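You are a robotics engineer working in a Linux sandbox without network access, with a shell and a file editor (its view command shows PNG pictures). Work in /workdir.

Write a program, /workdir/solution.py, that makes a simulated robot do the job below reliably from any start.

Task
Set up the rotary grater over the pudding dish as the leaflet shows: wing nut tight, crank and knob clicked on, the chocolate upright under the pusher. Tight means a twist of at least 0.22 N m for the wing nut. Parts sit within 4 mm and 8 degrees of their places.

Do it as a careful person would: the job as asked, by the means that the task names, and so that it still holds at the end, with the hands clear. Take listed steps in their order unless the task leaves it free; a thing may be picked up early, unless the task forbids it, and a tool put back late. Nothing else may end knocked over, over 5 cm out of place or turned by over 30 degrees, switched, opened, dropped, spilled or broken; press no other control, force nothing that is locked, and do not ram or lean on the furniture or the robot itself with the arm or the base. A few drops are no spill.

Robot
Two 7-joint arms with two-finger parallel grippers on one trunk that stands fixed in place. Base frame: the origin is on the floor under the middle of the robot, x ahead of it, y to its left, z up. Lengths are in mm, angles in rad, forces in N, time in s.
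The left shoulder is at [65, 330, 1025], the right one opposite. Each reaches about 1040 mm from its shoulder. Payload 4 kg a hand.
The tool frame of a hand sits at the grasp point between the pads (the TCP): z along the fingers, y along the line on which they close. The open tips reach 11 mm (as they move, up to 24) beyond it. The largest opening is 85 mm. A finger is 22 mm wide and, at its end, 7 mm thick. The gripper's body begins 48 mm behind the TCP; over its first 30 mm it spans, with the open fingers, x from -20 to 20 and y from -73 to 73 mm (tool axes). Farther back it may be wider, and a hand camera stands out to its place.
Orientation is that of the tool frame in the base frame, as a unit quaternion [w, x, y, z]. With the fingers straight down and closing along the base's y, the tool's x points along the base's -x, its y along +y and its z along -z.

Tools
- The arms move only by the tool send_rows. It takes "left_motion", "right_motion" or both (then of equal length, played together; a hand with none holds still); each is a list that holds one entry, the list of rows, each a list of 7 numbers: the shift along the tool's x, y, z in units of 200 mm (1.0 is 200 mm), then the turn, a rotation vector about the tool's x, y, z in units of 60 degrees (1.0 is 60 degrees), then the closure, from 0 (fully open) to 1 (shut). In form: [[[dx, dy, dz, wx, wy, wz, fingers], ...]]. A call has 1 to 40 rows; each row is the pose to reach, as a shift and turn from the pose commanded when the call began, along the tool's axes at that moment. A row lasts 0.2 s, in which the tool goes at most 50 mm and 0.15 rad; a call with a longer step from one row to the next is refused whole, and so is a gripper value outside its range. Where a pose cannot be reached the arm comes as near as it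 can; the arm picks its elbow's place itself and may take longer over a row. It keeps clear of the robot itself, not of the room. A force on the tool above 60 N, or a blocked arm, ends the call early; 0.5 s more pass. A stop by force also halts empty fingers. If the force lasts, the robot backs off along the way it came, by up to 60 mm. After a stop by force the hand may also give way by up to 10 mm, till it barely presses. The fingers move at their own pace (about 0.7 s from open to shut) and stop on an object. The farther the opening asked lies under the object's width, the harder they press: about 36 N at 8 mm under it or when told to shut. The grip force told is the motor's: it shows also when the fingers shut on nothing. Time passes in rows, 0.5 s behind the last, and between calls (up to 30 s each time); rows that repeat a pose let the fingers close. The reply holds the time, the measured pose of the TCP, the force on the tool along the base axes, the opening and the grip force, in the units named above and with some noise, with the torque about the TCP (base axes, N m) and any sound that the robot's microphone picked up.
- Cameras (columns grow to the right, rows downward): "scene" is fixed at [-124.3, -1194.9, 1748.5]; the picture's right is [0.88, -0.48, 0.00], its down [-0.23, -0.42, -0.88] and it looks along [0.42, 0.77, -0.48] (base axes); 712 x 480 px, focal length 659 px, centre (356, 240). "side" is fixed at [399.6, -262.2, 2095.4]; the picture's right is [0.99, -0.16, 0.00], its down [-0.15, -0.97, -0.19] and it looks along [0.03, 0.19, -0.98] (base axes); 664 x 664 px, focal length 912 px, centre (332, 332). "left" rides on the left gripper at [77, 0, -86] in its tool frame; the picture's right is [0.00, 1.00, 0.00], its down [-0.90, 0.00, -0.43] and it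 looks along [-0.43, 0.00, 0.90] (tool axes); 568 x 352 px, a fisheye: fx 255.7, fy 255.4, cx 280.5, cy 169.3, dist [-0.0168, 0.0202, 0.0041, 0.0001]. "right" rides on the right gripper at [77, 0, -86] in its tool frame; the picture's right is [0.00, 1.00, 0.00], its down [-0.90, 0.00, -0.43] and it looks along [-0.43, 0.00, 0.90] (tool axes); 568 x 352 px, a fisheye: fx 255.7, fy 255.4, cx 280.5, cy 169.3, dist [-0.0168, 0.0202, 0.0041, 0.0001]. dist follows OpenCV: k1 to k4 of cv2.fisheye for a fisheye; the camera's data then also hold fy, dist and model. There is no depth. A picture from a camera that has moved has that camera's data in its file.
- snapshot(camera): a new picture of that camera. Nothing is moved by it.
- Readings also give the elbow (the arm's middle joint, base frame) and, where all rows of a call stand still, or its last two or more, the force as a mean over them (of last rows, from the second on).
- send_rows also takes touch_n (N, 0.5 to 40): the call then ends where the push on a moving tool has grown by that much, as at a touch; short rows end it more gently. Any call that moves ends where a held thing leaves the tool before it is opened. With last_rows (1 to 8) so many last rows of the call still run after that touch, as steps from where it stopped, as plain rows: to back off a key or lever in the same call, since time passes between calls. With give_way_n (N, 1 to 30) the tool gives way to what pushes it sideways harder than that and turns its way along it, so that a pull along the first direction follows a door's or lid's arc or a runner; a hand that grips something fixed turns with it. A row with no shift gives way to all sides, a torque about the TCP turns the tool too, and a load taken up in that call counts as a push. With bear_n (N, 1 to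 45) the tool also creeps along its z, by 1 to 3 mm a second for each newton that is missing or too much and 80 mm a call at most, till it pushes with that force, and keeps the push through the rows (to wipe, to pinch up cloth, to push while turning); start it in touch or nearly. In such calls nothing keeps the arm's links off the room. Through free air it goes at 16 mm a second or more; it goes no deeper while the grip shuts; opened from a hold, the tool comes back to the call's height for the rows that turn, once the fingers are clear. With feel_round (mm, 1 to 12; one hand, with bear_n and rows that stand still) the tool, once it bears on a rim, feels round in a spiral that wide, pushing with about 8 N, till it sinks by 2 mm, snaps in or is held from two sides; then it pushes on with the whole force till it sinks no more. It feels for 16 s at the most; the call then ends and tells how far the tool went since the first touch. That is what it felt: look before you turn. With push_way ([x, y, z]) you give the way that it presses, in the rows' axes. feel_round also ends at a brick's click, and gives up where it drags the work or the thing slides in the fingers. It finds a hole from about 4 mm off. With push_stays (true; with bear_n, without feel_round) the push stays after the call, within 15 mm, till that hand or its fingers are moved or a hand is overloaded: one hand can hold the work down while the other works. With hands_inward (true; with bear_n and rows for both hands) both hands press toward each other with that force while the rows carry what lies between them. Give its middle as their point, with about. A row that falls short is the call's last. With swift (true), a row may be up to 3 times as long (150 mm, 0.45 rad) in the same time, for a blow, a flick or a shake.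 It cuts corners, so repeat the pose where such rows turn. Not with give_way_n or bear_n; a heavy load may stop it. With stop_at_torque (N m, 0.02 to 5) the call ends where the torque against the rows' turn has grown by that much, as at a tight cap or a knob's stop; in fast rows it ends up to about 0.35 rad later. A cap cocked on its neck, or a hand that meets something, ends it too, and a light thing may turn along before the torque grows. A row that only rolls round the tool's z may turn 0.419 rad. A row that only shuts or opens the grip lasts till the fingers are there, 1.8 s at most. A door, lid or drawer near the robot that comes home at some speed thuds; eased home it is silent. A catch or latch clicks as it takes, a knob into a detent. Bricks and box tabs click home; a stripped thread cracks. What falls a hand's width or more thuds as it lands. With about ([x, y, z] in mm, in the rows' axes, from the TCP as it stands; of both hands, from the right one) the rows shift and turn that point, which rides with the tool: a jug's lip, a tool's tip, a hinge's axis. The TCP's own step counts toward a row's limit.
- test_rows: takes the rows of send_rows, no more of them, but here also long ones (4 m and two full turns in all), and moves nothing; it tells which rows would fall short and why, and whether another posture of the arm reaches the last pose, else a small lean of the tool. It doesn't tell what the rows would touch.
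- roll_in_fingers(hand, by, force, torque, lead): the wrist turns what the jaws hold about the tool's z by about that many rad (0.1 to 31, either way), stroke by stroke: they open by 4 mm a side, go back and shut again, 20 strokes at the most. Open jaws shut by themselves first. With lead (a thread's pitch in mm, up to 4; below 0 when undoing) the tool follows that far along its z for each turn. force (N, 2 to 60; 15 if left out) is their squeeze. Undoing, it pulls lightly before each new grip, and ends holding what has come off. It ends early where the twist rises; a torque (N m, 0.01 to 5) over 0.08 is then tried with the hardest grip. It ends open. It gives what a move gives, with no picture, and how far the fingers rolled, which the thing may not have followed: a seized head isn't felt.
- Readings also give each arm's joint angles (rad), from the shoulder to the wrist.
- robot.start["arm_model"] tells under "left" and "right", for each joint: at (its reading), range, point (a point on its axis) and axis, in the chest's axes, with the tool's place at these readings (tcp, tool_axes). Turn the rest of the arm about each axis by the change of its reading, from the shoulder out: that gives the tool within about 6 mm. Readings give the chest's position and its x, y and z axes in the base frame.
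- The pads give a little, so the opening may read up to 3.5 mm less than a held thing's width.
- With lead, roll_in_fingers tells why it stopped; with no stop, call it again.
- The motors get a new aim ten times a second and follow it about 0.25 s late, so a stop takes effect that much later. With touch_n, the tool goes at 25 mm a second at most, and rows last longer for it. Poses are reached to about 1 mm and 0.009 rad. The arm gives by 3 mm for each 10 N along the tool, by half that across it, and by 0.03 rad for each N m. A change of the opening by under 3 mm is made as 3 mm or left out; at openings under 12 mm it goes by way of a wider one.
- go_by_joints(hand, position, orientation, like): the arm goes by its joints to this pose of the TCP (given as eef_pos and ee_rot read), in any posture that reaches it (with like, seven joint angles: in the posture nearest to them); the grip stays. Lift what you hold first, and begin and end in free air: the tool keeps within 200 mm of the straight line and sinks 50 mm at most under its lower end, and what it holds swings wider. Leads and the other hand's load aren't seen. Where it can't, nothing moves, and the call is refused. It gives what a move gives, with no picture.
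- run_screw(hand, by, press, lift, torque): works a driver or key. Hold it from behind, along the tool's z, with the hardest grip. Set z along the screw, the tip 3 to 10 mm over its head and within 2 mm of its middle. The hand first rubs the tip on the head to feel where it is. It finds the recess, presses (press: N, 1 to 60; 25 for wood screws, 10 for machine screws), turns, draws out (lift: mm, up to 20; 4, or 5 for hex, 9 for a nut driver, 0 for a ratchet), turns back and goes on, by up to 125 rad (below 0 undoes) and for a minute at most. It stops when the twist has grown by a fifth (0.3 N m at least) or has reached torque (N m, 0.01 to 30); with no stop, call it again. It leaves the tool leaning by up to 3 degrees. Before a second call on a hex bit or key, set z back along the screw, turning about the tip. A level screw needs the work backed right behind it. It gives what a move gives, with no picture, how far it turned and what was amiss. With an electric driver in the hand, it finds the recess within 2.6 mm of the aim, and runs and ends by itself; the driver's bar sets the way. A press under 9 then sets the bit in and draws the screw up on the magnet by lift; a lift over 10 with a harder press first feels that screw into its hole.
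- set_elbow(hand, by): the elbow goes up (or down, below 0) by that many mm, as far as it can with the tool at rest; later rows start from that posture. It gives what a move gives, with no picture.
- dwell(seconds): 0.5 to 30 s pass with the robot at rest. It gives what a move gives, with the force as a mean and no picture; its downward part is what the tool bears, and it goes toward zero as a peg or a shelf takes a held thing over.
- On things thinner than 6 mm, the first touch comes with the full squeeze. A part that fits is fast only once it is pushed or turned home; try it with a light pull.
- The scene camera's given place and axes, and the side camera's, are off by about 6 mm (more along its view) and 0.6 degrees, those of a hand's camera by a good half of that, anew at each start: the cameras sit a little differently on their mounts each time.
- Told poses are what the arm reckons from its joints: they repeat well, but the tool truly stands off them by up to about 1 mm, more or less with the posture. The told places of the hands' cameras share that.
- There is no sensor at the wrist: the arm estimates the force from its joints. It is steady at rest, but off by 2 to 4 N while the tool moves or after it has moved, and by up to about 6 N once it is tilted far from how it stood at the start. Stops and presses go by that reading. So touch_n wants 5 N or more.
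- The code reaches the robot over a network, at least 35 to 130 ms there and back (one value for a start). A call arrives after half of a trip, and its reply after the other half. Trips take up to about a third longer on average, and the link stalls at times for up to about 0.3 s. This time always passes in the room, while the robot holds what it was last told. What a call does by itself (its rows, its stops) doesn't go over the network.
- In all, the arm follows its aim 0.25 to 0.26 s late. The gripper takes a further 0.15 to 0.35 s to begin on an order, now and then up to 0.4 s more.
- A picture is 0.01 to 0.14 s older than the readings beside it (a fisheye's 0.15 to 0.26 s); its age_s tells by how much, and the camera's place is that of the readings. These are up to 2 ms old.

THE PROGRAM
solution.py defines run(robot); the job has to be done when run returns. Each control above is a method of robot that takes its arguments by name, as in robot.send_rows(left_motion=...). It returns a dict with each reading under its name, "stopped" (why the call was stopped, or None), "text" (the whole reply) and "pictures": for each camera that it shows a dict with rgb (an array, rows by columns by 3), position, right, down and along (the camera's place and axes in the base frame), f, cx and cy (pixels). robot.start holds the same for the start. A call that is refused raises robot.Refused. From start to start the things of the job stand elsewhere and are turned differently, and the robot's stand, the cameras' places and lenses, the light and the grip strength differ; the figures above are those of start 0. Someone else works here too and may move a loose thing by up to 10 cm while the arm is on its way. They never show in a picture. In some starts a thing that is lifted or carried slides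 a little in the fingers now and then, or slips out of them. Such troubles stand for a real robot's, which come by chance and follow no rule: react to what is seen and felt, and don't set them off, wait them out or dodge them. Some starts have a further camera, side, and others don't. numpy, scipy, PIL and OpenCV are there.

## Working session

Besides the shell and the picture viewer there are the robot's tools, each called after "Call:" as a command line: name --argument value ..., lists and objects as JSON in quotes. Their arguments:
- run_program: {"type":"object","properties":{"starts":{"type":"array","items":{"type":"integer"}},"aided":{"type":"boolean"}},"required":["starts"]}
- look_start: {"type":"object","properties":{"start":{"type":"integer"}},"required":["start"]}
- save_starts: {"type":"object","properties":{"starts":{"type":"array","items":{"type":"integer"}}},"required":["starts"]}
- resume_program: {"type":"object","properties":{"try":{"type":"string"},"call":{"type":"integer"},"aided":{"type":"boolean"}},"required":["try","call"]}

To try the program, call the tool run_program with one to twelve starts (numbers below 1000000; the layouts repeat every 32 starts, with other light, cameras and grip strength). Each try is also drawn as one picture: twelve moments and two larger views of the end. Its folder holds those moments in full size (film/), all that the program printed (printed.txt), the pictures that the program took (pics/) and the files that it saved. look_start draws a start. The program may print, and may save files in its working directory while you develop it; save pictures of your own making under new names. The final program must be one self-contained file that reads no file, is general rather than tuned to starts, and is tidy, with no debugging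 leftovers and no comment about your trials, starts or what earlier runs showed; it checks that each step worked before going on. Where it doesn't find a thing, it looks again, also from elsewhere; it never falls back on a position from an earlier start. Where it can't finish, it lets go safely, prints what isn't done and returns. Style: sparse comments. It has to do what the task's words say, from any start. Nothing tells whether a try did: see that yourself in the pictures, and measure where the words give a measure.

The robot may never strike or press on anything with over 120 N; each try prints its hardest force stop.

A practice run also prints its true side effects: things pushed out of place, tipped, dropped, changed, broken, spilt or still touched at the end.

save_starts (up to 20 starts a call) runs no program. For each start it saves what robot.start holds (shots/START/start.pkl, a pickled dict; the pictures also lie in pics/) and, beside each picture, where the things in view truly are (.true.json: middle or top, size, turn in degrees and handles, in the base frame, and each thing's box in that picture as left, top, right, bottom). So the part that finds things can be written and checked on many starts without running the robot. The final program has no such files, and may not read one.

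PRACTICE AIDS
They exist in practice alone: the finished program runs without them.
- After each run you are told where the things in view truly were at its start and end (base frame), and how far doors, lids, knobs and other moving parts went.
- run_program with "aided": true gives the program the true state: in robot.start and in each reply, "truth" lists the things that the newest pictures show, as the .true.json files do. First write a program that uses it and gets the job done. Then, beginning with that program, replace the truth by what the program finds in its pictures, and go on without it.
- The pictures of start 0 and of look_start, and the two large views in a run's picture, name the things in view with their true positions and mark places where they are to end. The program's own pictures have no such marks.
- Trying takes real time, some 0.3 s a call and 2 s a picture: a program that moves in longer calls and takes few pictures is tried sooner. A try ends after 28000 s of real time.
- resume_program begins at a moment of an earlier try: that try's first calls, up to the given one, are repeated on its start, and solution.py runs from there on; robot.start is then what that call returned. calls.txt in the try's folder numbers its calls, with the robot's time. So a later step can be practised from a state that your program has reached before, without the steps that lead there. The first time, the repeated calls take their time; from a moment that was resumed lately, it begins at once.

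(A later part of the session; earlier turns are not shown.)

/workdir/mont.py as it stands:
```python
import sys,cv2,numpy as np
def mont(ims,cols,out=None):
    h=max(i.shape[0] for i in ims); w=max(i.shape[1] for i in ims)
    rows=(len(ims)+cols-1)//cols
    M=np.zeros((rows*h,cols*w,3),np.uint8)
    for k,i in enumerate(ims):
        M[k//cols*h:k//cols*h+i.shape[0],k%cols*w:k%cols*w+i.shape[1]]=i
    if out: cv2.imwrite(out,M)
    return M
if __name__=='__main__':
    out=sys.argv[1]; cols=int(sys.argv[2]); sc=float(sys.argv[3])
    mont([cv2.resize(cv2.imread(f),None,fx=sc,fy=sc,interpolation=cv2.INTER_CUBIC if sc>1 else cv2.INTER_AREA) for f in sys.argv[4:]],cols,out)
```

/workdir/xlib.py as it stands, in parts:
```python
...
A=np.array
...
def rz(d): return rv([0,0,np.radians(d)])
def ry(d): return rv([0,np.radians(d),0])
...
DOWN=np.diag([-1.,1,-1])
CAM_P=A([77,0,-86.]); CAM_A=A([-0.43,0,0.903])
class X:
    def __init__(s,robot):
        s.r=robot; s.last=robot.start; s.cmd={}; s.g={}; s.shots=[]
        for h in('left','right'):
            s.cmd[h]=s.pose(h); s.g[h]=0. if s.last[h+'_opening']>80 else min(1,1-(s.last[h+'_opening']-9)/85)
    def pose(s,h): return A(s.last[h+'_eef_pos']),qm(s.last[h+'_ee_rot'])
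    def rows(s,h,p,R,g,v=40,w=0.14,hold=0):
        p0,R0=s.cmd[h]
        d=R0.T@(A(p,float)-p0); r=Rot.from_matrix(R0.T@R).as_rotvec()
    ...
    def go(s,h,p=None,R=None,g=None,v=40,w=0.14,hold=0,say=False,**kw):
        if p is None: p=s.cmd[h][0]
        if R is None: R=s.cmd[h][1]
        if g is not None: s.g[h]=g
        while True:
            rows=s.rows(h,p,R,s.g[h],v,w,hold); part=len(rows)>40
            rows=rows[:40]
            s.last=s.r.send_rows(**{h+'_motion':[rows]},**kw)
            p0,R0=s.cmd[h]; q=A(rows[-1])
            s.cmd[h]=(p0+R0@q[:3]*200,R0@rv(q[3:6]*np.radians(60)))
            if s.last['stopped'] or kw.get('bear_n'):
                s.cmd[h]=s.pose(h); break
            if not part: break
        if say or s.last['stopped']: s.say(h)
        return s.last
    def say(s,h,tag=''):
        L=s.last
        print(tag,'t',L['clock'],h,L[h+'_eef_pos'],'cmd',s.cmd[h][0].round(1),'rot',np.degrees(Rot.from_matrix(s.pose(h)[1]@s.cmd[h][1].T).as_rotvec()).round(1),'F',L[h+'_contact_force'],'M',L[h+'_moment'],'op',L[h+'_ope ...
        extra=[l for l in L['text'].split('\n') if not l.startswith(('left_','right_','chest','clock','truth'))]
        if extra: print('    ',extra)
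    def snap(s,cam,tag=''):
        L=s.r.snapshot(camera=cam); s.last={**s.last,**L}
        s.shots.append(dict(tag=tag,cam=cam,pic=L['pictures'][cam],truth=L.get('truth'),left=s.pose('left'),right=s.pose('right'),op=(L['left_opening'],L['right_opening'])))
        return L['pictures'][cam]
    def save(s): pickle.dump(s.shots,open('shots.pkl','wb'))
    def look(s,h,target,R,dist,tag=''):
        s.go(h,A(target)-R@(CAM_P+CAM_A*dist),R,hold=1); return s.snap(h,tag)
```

Call:
run_program --starts '[0]' --aided true

```text
start 0: the program crashed; ended at 6 s after 4 calls; force stops 0; side effects: fridge fridge door is still touched; picture: runs/003_start0/film.png
truly, at the start (base frame, mm): grater base middle [499.0, -32.0, 927.0], turned -90.0 degrees; grater housing middle [428.0, 128.0, 965.0], turned -53.0 degrees; thick washer middle [652.0, -74.0, 904.0], turned -180.0 degrees; pudding dish middle [564.0, 151.0, 918.0], turned -103.0 degrees; grater drum middle [612.0, 45.0, 929.0], turned -87.0 degrees; grater hopper middle [489.0, -254.0, 920.0], turned -102.0 degrees; chocolate chunk middle [403.0, -68.0, 915.0], turned -31.0 degrees; grater pusher middle [517.0, -161.0, 928.0], turned -103.0 degrees; wing nut middle [419.0, -202.0, 909.0], turned -116.0 degrees; grater crank middle [600.0, -114.0, 915.0], turned -72.0 degrees; crank knob middle [579.0, -226.0, 912.0], turned -137.0 degrees; drum rest middle [612.0, 48.0, 906.0], turned -79.0 degrees; fridge door middle [311.0, 531.0, 1262.0], turned to 0.0 degrees (shut 0.0, open 112.0)
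truly, at the end (base frame, mm): grater base middle [499.0, -32.0, 927.0], turned -90.0 degrees; grater housing middle [428.0, 128.0, 965.0], turned -53.0 degrees; thick washer middle [652.0, -74.0, 904.0], turned -180.0 degrees; pudding dish middle [564.0, 151.0, 918.0], turned -103.0 degrees; grater drum middle [612.0, 45.0, 929.0], turned -87.0 degrees; grater hopper middle [489.0, -254.0, 920.0], turned -102.0 degrees; chocolate chunk middle [403.0, -68.0, 915.0], turned -31.0 degrees; grater pusher middle [517.0, -161.0, 928.0], turned -103.0 degrees; wing nut middle [419.0, -202.0, 909.0], turned -116.0 degrees; grater crank middle [600.0, -114.0, 915.0], turned -72.0 degrees; crank knob middle [579.0, -226.0, 912.0], turned -137.0 degrees; grater leaflet middle [795.0, -52.0, 1033.0], turned -91.0 degrees; drum rest middle [612.0, 48.0, 906.0], turned -79.0 degrees; fridge door middle [311.0, 531.0, 1262.0], turned to -0.0 degrees (shut 0.0, open 112.0); top left drawer unit drawer middle [578.0, -42.0, 780.0], slid to 0.0 (shut 0.0, open 470.0)
truly, parts that move: fridge door turns from 0 (shut) to 112 (open) degrees: 0 at the start, 0 to 0 on the way, -0 at the end; top left drawer unit drawer slides from 0 (shut) to 470 (open) mm: 0 at the start, 0 to 0 on the way, 0 at the end
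, 912.0], 'size': [25.0, 25.0, 36.0], 'yaw': -137.0, 'tilt': 86, 'foot_top_z': [898.0, 926.0]}, {'name': 'drum rest', 'centre': [612.0, 48.0, 906.0], 'size': [48.0, 48.0, 13.0], 'yaw': -79.0, 'tilt': 0, 'foot_top_z': [900.0, 913.0]}, {'name': 'fridge door', 'centre': [311.0, 531.0, 1262.0], 'handles': [[230.0, 785.0, 924.0]], 'moves': 'turns', 'axis': [0.0, 0.0, 1.0], 'pivot': [300.0, 242.0, 1265.0], 'now': 0.0, 'shut_open': [0.0, 112.0]}]
 t 3.0 right [400.0, -100.5, 1199.5] cmd [ 400. -100. 1200.] rot [-0.1  0.1  0. ] F [-3.2, 1.6, 2.1] M [-0.19, -0.56, -0.05] op 85.1 0.0 stop None
     ["right joints allow a turn about the tool's z of: [6.109, -0.349]", 'the left forearm leant on something, up to 18 N']
clock: 3.0
left_eef_pos: [253.5, 192.9, 1244.8]
left_ee_rot: [0.004, 0.006, 1.0, 0.004]
left_contact_force: [-0.8, 1.0, 1.5]
left_moment: [0.0, -0.04, -0.03]
left_opening: 85.1
left_grip_force: 0.1
left_joint angles: [2.183, 0.414, 2.363, 1.361, -0.318, 2.053, -3.06]
left_elbow: [-26.0, 179.0, 1408.0]
right_eef_pos: [400.0, -100.5, 1199.5]
right_ee_rot: [-0.001, 0.0, 1.0, -0.001]
right_contact_force: [-3.2, 1.6, 2.1]
right_moment: [-0.19, -0.56, -0.05]
right_opening: 85.1
right_grip_force: 0.0
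right_joint angles: [1.138, 0.302, 0.853, 1.087, -0.234, 1.847, 2.77]
right_elbow: [121.1, -214.9, 1424.9]
right joints allow a turn about the tool's z of: [6.109, -0.349]
the left forearm leant on something, up to 18 N
chest position: [-0.5, -0.7, 1024.9]
chest axes: [[1.0, 0.0001, 0.0005], [-0.0001, 1.0, 0.0006], [-0.0005, -0.0006, 1.0]]
dict_keys([])
Traceback (most recent call last):
  File "solution.py", line 56, in run
    x.look(h,[760,-30,1040],R,300)
    ~~~~~~^^^^^^^^^^^^^^^^^^^^^^^^
  File "solution.py", line 49, in look
    s.go(h,A(target)-R@(CAM_P+CAM_A*dist),R,hold=1); return s.snap(h,tag)
                                                            ~~~~~~^^^^^^^
  File "solution.py", line 45, in snap
    s.shots.append(dict(tag=tag,cam=cam,pic=L['pictures'][cam],truth=L.get('truth'),left=s.pose('left'),right=s.pose('right'),op=(L['left_opening'],L['right_opening'])))
                                                                                                                                  ~^^^^^^^^^^^^^^^^
KeyError: 'left_opening'
```

```bash
cd /workdir; sed -i "s/op=(L\['left_opening'\],L\['right_opening'\])/op=(s.last['left_opening'],s.last['right_opening'])/" xlib.py
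cat > e1.py <<'E'
def run(robot):
    x=X(robot); h='right'
    x.go('left',[230,100,1200],say=True)
    x.go(h,[400,-150,1200],say=True)
    L=robot.snapshot(camera='right'); print(L['text'], list(L))
    R=ry(-35)@DOWN
    x.look(h,[795,-52,1033],R,300)
    for z,xx in((1110,840),(1040,800),(980,765)):
        for y in (70,-10,-90,-170):
            x.look(h,[xx,y,z],R,200); x.say(h)
    x.save()
E
cat xlib.py e1.py > solution.py
```

```text
(no output)
```

Call:
run_program --starts '[0]' --aided true

```text
start 0: the program ran to its end; ended at 26 s after 29 calls; force stops 0; side effects: none; picture: runs/004_start0/film.png
truly, at the start (base frame, mm): grater base middle [499.0, -32.0, 927.0], turned -90.0 degrees; grater housing middle [428.0, 128.0, 965.0], turned -53.0 degrees; thick washer middle [652.0, -74.0, 904.0], turned -180.0 degrees; pudding dish middle [564.0, 151.0, 918.0], turned -103.0 degrees; grater drum middle [612.0, 45.0, 929.0], turned -87.0 degrees; grater hopper middle [489.0, -254.0, 920.0], turned -102.0 degrees; chocolate chunk middle [403.0, -68.0, 915.0], turned -31.0 degrees; grater pusher middle [517.0, -161.0, 928.0], turned -103.0 degrees; wing nut middle [419.0, -202.0, 909.0], turned -116.0 degrees; grater crank middle [600.0, -114.0, 915.0], turned -72.0 degrees; crank knob middle [579.0, -226.0, 912.0], turned -137.0 degrees; drum rest middle [612.0, 48.0, 906.0], turned -79.0 degrees; fridge door middle [311.0, 531.0, 1262.0], turned to 0.0 degrees (shut 0.0, open 112.0)
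truly, at the end (base frame, mm): grater base middle [499.0, -32.0, 927.0], turned -90.0 degrees; grater housing middle [428.0, 128.0, 965.0], turned -53.0 degrees; thick washer middle [652.0, -74.0, 904.0], turned -180.0 degrees; pudding dish middle [564.0, 151.0, 918.0], turned -103.0 degrees; grater drum middle [612.0, 45.0, 929.0], turned -87.0 degrees; grater hopper middle [489.0, -254.0, 920.0], turned -102.0 degrees; chocolate chunk middle [403.0, -68.0, 915.0], turned -31.0 degrees; grater pusher middle [517.0, -161.0, 928.0], turned -103.0 degrees; wing nut middle [419.0, -202.0, 909.0], turned -116.0 degrees; grater crank middle [600.0, -114.0, 915.0], turned -72.0 degrees; crank knob middle [579.0, -226.0, 912.0], turned -137.0 degrees; grater leaflet middle [795.0, -52.0, 1033.0], turned -91.0 degrees; small burner cap middle [569.0, -452.0, 931.0], turned -90.0 degrees; small burner crown middle [569.0, -452.0, 923.0], turned -90.0 degrees; pan support middle [569.0, -452.0, 931.0], turned -90.0 degrees; medium burner cap middle [771.0, -454.0, 931.0], turned -90.0 degrees
truly, parts that move: fridge door turns from 0 (shut) to 112 (open) degrees: 0 at the start, 0 to 0 on the way, 0 at the end; top left drawer unit drawer slides from 0 (shut) to 470 (open) mm: 0 at the start, 0 to 0 on the way, 0 at the end; second left drawer unit drawer slides from 0 (shut) to 470 (open) mm: 0 at the start, 0 to 0 on the way, 0 at the end
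 -1.1] M [0.36, -0.06, -0.11] op 85.1 0.1 stop None
     ["left hand out of reach, approached as far as the arm can: row 4 (row 4: the arm would meet the robot's body; short by 29.0 mm and 0.0 rad)", "left joints allow a turn about the tool's z of: [6.283, 0.0]"]
 t 3.5 right [399.7, -149.5, 1200.7] cmd [ 400. -150. 1200.] rot [0. 0. 0.] F [-0.2, 1.7, 2.0] M [-0.16, -0.12, -0.03] op 85.1 0.0 stop None
     ["right joints allow a turn about the tool's z of: [6.283, -0.175]"]
taken ['stopped', 'text', 'taken', 'truth', 'pictures']
 t 7.9 right [736.3, 32.2, 1173.0] cmd [ 778.4   70.  1182.3] rot [-0.1 -0.1  0.2] F [0.0, 1.1, 0.7] M [-0.1, -0.06, 0.09] op 85.1 0.2 stop None
     ['taken']
 t 10.5 right [736.7, -47.3, 1173.2] cmd [ 778.4  -10.  1182.3] rot [-0.1 -0.1  0.2] F [0.3, 0.8, 2.2] M [-0.07, 0.11, -0.1] op 85.1 0.1 stop None
     ['taken']
 t 11.8 right [737.4, -127.0, 1173.4] cmd [ 778.4  -90.  1182.3] rot [ 0.  -0.1  0.3] F [-3.6, -0.9, 2.9] M [0.2, -0.28, 0.04] op 85.1 0.1 stop None
     ['taken']
 t 13.1 right [737.5, -207.6, 1173.5] cmd [ 778.4 -170.  1182.3] rot [ 0.  -0.2  0.3] F [-1.1, 1.2, 3.0] M [-0.16, -0.06, -0.05] op 85.1 0.2 stop None
     ['taken']
 t 15.5 right [697.2, 32.6, 1102.7] cmd [ 738.4   70.  1112.3] rot [ 0.  -0.2  0.3] F [-1.6, 0.4, 2.0] M [-0.02, -0.01, 0.02] op 85.1 0.1 stop None
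     ['taken']
 t 16.8 right [697.4, -48.1, 1103.1] cmd [ 738.4  -10.  1112.3] rot [ 0.  -0.2  0.3] F [-1.5, 1.1, 0.5] M [-0.04, -0.07, -0.05] op 85.1 0.0 stop None
     ['taken']
 t 18.1 right [697.8, -127.5, 1102.5] cmd [ 738.4  -90.  1112.3] rot [ 0.  -0.2  0.3] F [-0.1, 0.4, 2.2] M [0.02, -0.01, 0.05] op 85.1 0.0 stop None
     ['taken']
 t 19.4 right [697.8, -208.1, 1103.2] cmd [ 738.4 -170.  1112.3] rot [ 0.  -0.2  0.3] F [-1.4, 1.2, -0.3] M [-0.1, -0.16, 0.12] op 85.1 0.0 stop None
     ['taken']
 t 21.8 right [663.0, 32.5, 1042.9] cmd [ 703.4   70.  1052.3] rot [ 0.  -0.2  0.3] F [-1.0, -0.3, 1.3] M [0.05, 0.14, 0.11] op 85.1 0.1 stop None
     ['taken']
 t 23.1 right [662.4, -47.9, 1043.5] cmd [ 703.4  -10.  1052.3] rot [ 0.  -0.2  0.3] F [-0.5, 1.7, 1.2] M [-0.28, 0.0, -0.12] op 85.1 0.1 stop None
     ['taken']
 t 24.4 right [663.0, -127.5, 1042.8] cmd [ 703.4  -90.  1052.3] rot [ 0.  -0.2  0.3] F [-0.7, 0.1, 1.1] M [-0.05, -0.06, 0.16] op 85.1 0.0 stop None
     ['taken']
 t 25.7 right [663.3, -207.8, 1042.8] cmd [ 703.4 -170.  1052.3] rot [ 0.  -0.1  0.3] F [-1.6, 1.9, 0.9] M [-0.12, -0.09, -0.15] op 85.1 0.1 stop None
     ['taken']
```

```bash
cd /workdir; ls runs/004_start0 runs/004_start0/pics | head -60; head -c 1200 runs/004_start0/printed.txt; head -12 runs/004_start0/calls.txt; python3 - <<'E'
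import pickle,cv2,numpy as np
from mont import mont
S=pickle.load(open('runs/004_start0/shots.pkl','rb'))
ims=[cv2.rotate(s['pic']['rgb'][...,::-1],cv2.ROTATE_180) for s in S]
mont(ims[1:],4,'v/a.png')
cv2.imwrite('v/b.png',cv2.resize(ims[0],None,fx=3,fy=3,interpolation=cv2.INTER_CUBIC))
E
```

```text
runs/004_start0:
calls.txt
film
film.png
pics
printed.txt
shots.pkl
solution.py

runs/004_start0/pics:
000_left.json
000_left.png
000_right.json
000_right.png
000_scene.json
000_scene.png
000_side.json
000_side.png
003_right.json
003_right.png
006_right.json
006_right.png
008_right.json
008_right.png
010_right.json
010_right.png
013_right.json
013_right.png
015_right.json
015_right.png
017_right.json
017_right.png
020_right.json
020_right.png
022_right.json
022_right.png
024_right.json
024_right.png
027_right.json
027_right.png
029_right.json
029_right.png
031_right.json
031_right.png
033_right.json
033_right.png
 t 1.4 left [257.4, 104.9, 1193.6] cmd [ 230.  100. 1200.] rot [ 0.   0.  -0.1] F [-0.4, -1.5, -1.1] M [0.36, -0.06, -0.11] op 85.1 0.1 stop None
     ["left hand out of reach, approached as far as the arm can: row 4 (row 4: the arm would meet the robot's body; short by 29.0 mm and 0.0 rad)", "left joints allow a turn about the tool's z of: [6.283, 0.0]"]
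 t 3.5 right [399.7, -149.5, 1200.7] cmd [ 400. -150. 1200.] rot [0. 0. 0.] F [-0.2, 1.7, 2.0] M [-0.16, -0.12, -0.03] op 85.1 0.0 stop None
     ["right joints allow a turn about the tool's z of: [6.283, -0.175]"]
taken ['stopped', 'text', 'taken', 'truth', 'pictures']
 t 7.9 right [736.3, 32.2, 1173.0] cmd [ 778.4   70.  1182.3] rot [-0.1 -0.1  0.2] F [0.0, 1.1, 0.7] M [-0.1, -0.06, 0.09] op 85.1 0.2 stop None
     ['taken']
 t 10.5 right [736.7, -47.3, 1173.2] cmd [ 778.4  -10.  1182.3] rot [-0.1 -0.1  0.2] F [0.3, 0.8, 2.2] M [-0.07, 0.11, -0.1] op 85.1 0.1 stop None
     ['taken']
 t 11.8 right [737.4, -127.0, 1173.4] cmd [ 778.4  -90.  1182.3] rot [ 0.  -0.1  0.3] F [-3.6, -0.9, 2.9] M [0.2, -0.28, 0.04] op 85.1 0.1 stop None
     ['taken']
 t 13.1 right [737.5, -207.6, 1173.5] cmd [ 778.4 -170.  1182.3] rot [ 0.  -0.2  0.3]1 1.4 s send_rows
2 3.5 s send_rows
3 3.6 s snapshot
4 5.8 s send_rows
5 5.9 s snapshot
6 7.9 s send_rows
7 8.0 s snapshot
8 10.5 s send_rows
9 10.6 s snapshot
10 11.8 s send_rows
11 11.8 s snapshot
12 13.1 s send_rows
```

View /workdir/v/a.png

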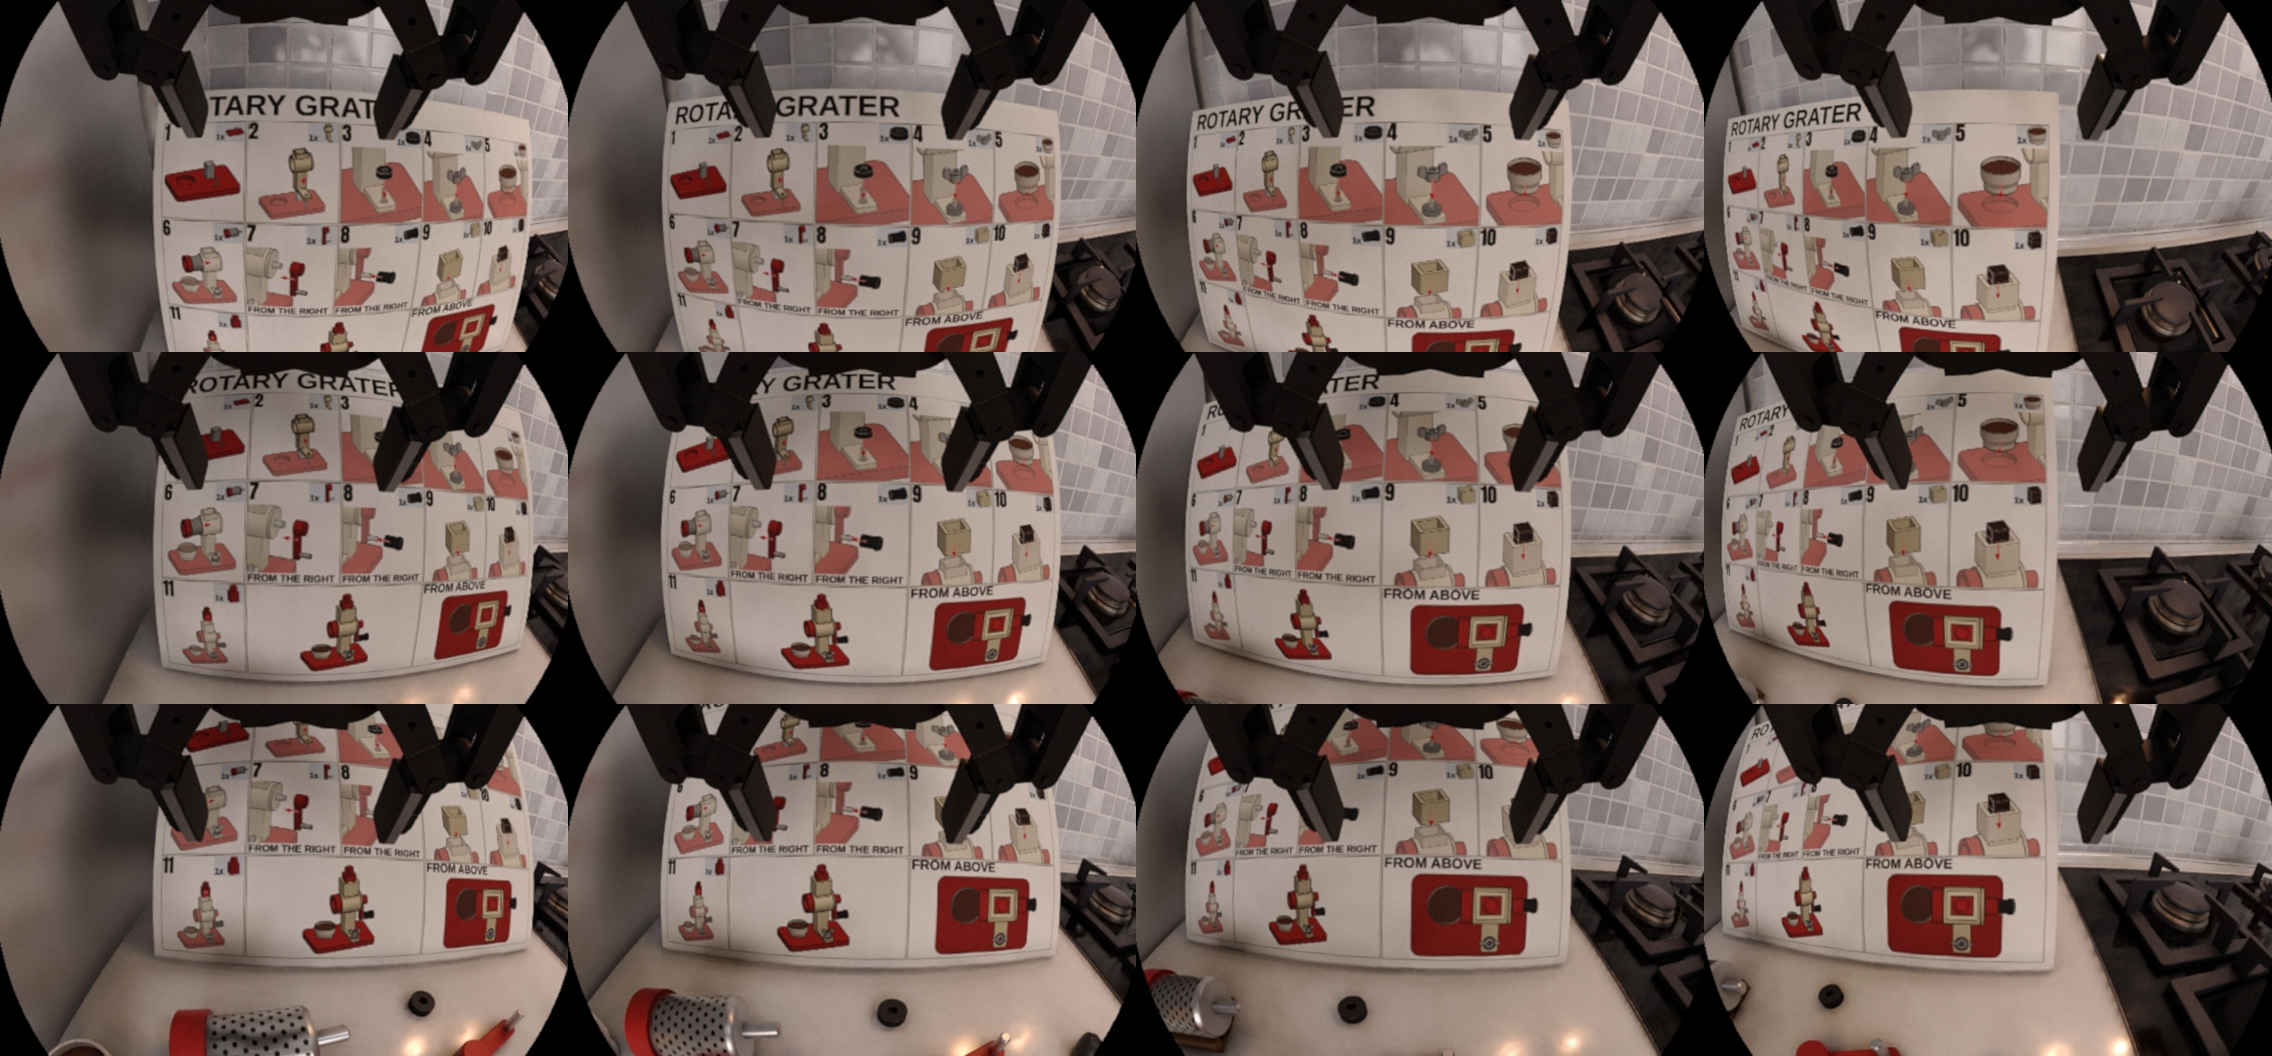

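```bash
cd /workdir; python3 - <<'E'
import pickle,cv2,numpy as np
from mont import mont
S=pickle.load(open('runs/004_start0/shots.pkl','rb'))
ims=[cv2.rotate(s['pic']['rgb'][...,::-1],cv2.ROTATE_180) for s in S][1:]
def c(i,x0,y0,w,h,sc=4): 
    im=ims[i][y0:y0+h,x0:x0+w].astype(np.float32); im=np.clip(im*1.35,0,255).astype(np.uint8)
    return cv2.resize(im,None,fx=sc,fy=sc,interpolation=cv2.INTER_CUBIC)
mont([c(0,160,120,270,110),c(2,170,120,270,110),c(4,160,125,270,110),c(6,170,125,270,110),c(8,160,145,270,110),c(10,130,145,270,110)],2,'v/a.png')
E
```

```text
(no output)
```

View /workdir/v/a.png

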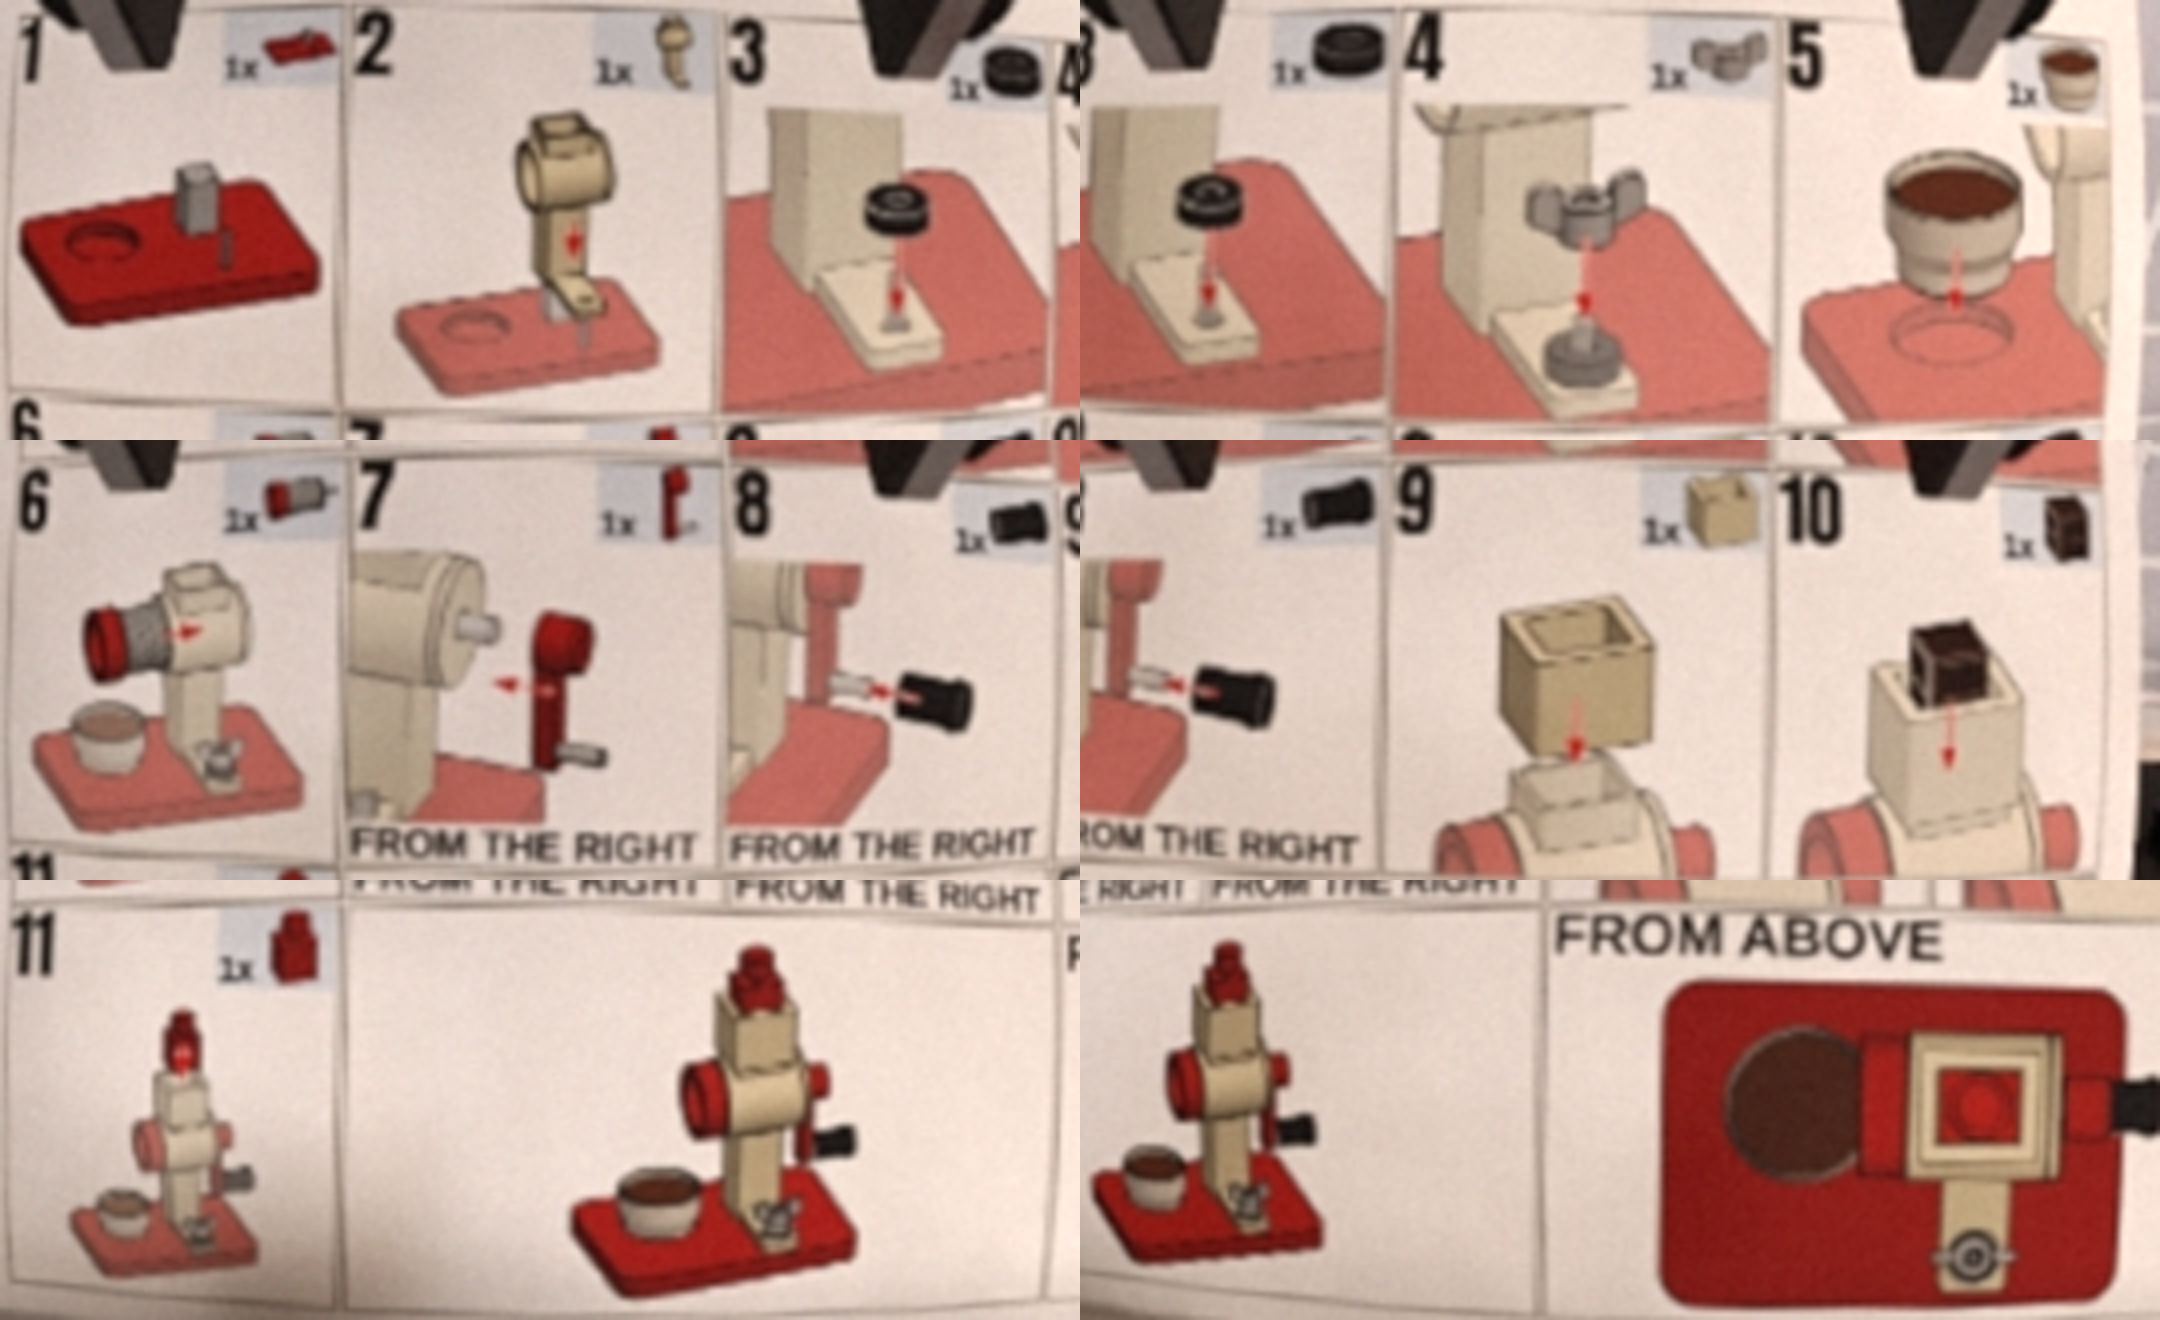

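```bash
cd /workdir; python3 - <<'E'
s=open('xlib.py').read()
s=s.replace("if s.last['stopped'] or kw.get('bear_n'):","if s.last['stopped'] or kw.get('bear_n') or kw.get('give_way_n') or 'out of reach' in s.last['text']:\n                say=True")
s=s.replace("L=s.r.snapshot(camera=cam); s.last={**s.last,**L}","L=s.r.snapshot(camera=cam); s.truth=L.get('truth')")
s=s.replace("""    def look(s""","""    def yaw_to(s,h,p,yaw,tilt=0,**kw):
        # yaw: tool roll from DOWN, positive about tool z (0..350)
        y0=s.yaw.get(h,0); p0=s.cmd[h][0]; n=max(1,int(np.ceil(abs(yaw-y0)/100)))
        for k in range(1,n+1):
            s.go(h,p0+(A(p)-p0)*k/n,tool(y0+(yaw-y0)*k/n,tilt if k==n else 0),**kw)
        s.yaw[h]=yaw
    def view(s,h,target,yaw,tilt,dist,tag=''):
        R=tool(yaw,tilt); p=A(target)-R@(CAM_P+CAM_A*dist)
        s.yaw_to(h,p,yaw,tilt,hold=1); return s.snap(h,tag)
    def look(s""")
s=s.replace("s.shots=[]","s.shots=[]; s.yaw={}")
s=s.replace("class X:","def tool(yaw,tilt=0): return DOWN@rz(yaw)@ry(-tilt)\nclass X:")
open('xlib.py','w').write(s)
E
cat > e1.py <<'E'
def run(robot):
    x=X(robot); h='right'
    x.go('left',[290,130,1250],say=True)
    T={t['name'].split()[-1]:A(t['centre']) for t in robot.start['truth']}
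    x.go(h,[450,-150,1150],say=True)
    for yaw in (10,90,170,260):
        x.yaw_to(h,[520,-100,1150],yaw); x.say(h); print(x.last['right_joint angles'],x.last['right_elbow'])
        for n in ('base','crank','knob','nut','hopper','pusher','washer','chunk','drum'):
            if yaw==90 and n=='drum': continue
            c=T[n]; R=tool(yaw,-5); d=150 if n!='base' else 190
            p=c-R@(CAM_P+CAM_A*d); p[2]=max(p[2],985)
            x.go(h,p,R,hold=1); x.snap(h,f'{n}{yaw}')
        x.go(h,x.cmd[h][0]+[0,0,80])
    x.save()
E
cat xlib.py e1.py > solution.py
```

```text
(no output)
```

Call:
run_program --starts '[0]' --aided true

```text
start 0: the program ran to its end; ended at 81 s after 80 calls; force stops 0; side effects: none; picture: runs/005_start0/film.png
truly, at the start (base frame, mm): grater base middle [499.0, -32.0, 927.0], turned -90.0 degrees; grater housing middle [428.0, 128.0, 965.0], turned -53.0 degrees; thick washer middle [652.0, -74.0, 904.0], turned -180.0 degrees; pudding dish middle [564.0, 151.0, 918.0], turned -103.0 degrees; grater drum middle [612.0, 45.0, 929.0], turned -87.0 degrees; grater hopper middle [489.0, -254.0, 920.0], turned -102.0 degrees; chocolate chunk middle [403.0, -68.0, 915.0], turned -31.0 degrees; grater pusher middle [517.0, -161.0, 928.0], turned -103.0 degrees; wing nut middle [419.0, -202.0, 909.0], turned -116.0 degrees; grater crank middle [600.0, -114.0, 915.0], turned -72.0 degrees; crank knob middle [579.0, -226.0, 912.0], turned -137.0 degrees; drum rest middle [612.0, 48.0, 906.0], turned -79.0 degrees; fridge door middle [311.0, 531.0, 1262.0], turned to 0.0 degrees (shut 0.0, open 112.0)
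truly, at the end (base frame, mm): grater base middle [499.0, -32.0, 927.0], turned -90.0 degrees; grater housing middle [428.0, 128.0, 965.0], turned -53.0 degrees; thick washer middle [652.0, -74.0, 904.0], turned -180.0 degrees; pudding dish middle [564.0, 151.0, 918.0], turned -103.0 degrees; grater drum middle [612.0, 45.0, 929.0], turned -87.0 degrees; grater hopper middle [489.0, -254.0, 920.0], turned -102.0 degrees; chocolate chunk middle [403.0, -68.0, 915.0], turned -31.0 degrees; grater pusher middle [517.0, -161.0, 928.0], turned -103.0 degrees; wing nut middle [419.0, -202.0, 909.0], turned -116.0 degrees; grater crank middle [600.0, -114.0, 915.0], turned -72.0 degrees; crank knob middle [579.0, -226.0, 912.0], turned -137.0 degrees; drum rest middle [612.0, 48.0, 906.0], turned -79.0 degrees; grater leaflet middle [795.0, -52.0, 1033.0], turned -91.0 degrees; top left drawer unit drawer middle [578.0, -42.0, 780.0], slid to 0.0 (shut 0.0, open 470.0); second left drawer unit drawer middle [578.0, -42.0, 636.0], slid to 0.0 (shut 0.0, open 470.0); fridge door middle [311.0, 531.0, 1262.0], turned to 0.0 degrees (shut 0.0, open 112.0)
truly, parts that move: fridge door turns from 0 (shut) to 112 (open) degrees: 0 at the start, 0 to 0 on the way, 0 at the end; top left drawer unit drawer slides from 0 (shut) to 470 (open) mm: 0 at the start, 0 to 0 on the way, 0 at the end; second left drawer unit drawer slides from 0 (shut) to 470 (open) mm: 0 at the start, 0 to 0 on the way, 0 at the end; oven mode dial turns from 0 (shut) to 270 (open) degrees: 0 at the start, 0 to 0 on the way, 0 at the end; front left knob turns from 0 (shut) to 160 (open) degrees: 0 at the start, 0 to 0 on the way, 0 at the end
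of: [6.283, 0.0]"]
 t 2.6 right [450.0, -151.0, 1149.9] cmd [ 450. -150. 1150.] rot [-0.2  0.2 -0.1] F [-3.3, 2.7, 2.2] M [-0.32, -0.52, 0.05] op 85.1 0.1 stop None
     ["right joints allow a turn about the tool's z of: [6.283, -0.175]"]
 t 3.8 right [520.7, -100.1, 1149.8] cmd [ 520. -100. 1150.] rot [-0.5  0.   0. ] F [-2.5, 1.4, 2.5] M [-0.17, -0.41, 0.12] op 85.1 0.2 stop None
     ["right joints allow a turn about the tool's z of: [5.934, -0.349]"]
[0.827, 0.583, 0.86, 0.848, -0.443, 1.859, 2.775] [224.9, -162.0, 1373.1]
 t 21.1 right [615.5, 34.7, 984.8] cmd [615.5  34.7 984.8] rot [0. 0. 0.] F [-4.4, 2.4, 3.0] M [-0.26, -0.62, 0.1] op 85.1 0.0 stop None
     ['right hand out of reach, approached as far as the arm can: row 6 (row 6: joint 4 at its end (1 is at the shoulder); short by 15.0 mm and 0.0 rad)', "right joints allow a turn about the tool's z of: [5.411, -0.524]"]
 t 22.2 right [615.2, 34.4, 987.1] cmd [615.2  34.4 987.1] rot [0. 0. 0.] F [-1.4, 1.5, 0.6] M [-0.09, -0.07, 0.14] op 85.1 0.2 stop None
     ['right hand out of reach, approached as far as the arm can: row 1 (row 1: joint 4 at its end (1 is at the shoulder); short by 38.0 mm and 0.0 rad)', "right joints allow a turn about the tool's z of: [5.411, -0.524]"]
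 t 25.0 right [520.2, -99.6, 1149.7] cmd [ 520. -100. 1150.] rot [-0.  -0.2 -0. ] F [-1.5, 2.6, 1.0] M [-0.28, -0.14, 0.06] op 85.1 0.0 stop None
     ["right joints allow a turn about the tool's z of: [4.538, -1.92]"]
[0.71, 0.534, 0.555, 0.853, -0.279, 1.812, 1.281] [228.9, -193.0, 1384.9]
 t 42.6 right [519.7, -100.1, 1149.6] cmd [ 520. -100. 1150.] rot [-0.1 -0.1  0.1] F [-1.9, 1.1, -1.4] M [-0.13, -0.27, 0.04] op 85.1 0.0 stop None
     ["right joints allow a turn about the tool's z of: [3.142, -3.316]"]
[0.815, 0.569, 0.815, 0.86, -0.415, 1.843, -0.03] [223.0, -167.1, 1377.0]
 t 62.8 right [520.1, -99.9, 1149.6] cmd [ 520. -100. 1150.] rot [ 0.2 -0.3 -0.2] F [-0.9, 3.5, 2.5] M [-0.26, -0.06, 0.09] op 85.1 0.0 stop None
     ["right joints allow a turn about the tool's z of: [1.571, -4.887]"]
[0.906, 0.625, 1.094, 0.873, -0.581, 1.888, -1.508] [220.8, -137.9, 1362.9]
 t 81.5 right [608.2, 60.8, 985.9] cmd [608.2  60.8 985.9] rot [0. 0. 0.] F [-3.2, 2.9, 0.3] M [-0.4, -0.57, -0.01] op 85.1 0.1 stop None
     ['right hand out of reach, approached as far as the arm can: row 1 (row 1: joint 4 at its end (1 is at the shoulder); short by 26.0 mm and 0.0 rad)', "right joints allow a turn about the tool's z of: [1.047, -5.061]"]
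```

```bash
cd /workdir; cat > crop.py <<'E'
import pickle,cv2,numpy as np,sys
from mont import mont
def proj(pic,P):
    P=np.atleast_2d(P)-pic['position']; x=P@pic['right']; y=P@pic['down']; z=P@pic['along']
    if pic.get('model')!='fisheye': return np.c_[pic['cx']+pic['f']*x/z,pic['cy']+pic['f']*y/z]
    r=np.hypot(x,y)+1e-9; t=np.arctan2(r,z); k=pic['dist']; td=t*(1+k[0]*t**2+k[1]*t**4+k[2]*t**6+k[3]*t**8)
    return np.c_[pic['cx']+pic['f']*td*x/r,pic['cy']+pic['fy']*td*y/r]
def crop(pic,c,w,sc,gam=0.7,h=None):
    h=h or w
    im=cv2.getRectSubPix(np.ascontiguousarray(pic['rgb'][...,::-1]),(w,h),(float(round(c[0])),float(round(c[1]))))
    im=(255*(im/255.)**gam).astype(np.uint8)
    return cv2.resize(im,None,fx=sc,fy=sc,interpolation=cv2.INTER_CUBIC)
E
python3 - <<'E'
from crop import *
S=pickle.load(open('runs/005_start0/shots.pkl','rb'))
ims=[]
for n in ('crank','knob','nut','hopper','pusher','washer','chunk','drum'):
    for s in S:
        if s['tag'].startswith(n):
            t=[t for t in s['truth'] if t['name'].endswith(n) and 'front' not in t['name']]
            c=proj(s['pic'],t[0]['centre'])[0] if t else (280,170)
            w={'crank':150,'hopper':150,'drum':200,'pusher':150}.get(n,75)
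            ims.append(crop(s['pic'],c,w,300/w if w!=200 else 1.5))
mont(ims,8,'v/a.png')
mont([crop(s['pic'],(284,176),400,2,h=300) for s in S if s['tag'].startswith('base')],2,'v/b.png')
E
```

```text
(no output)
```

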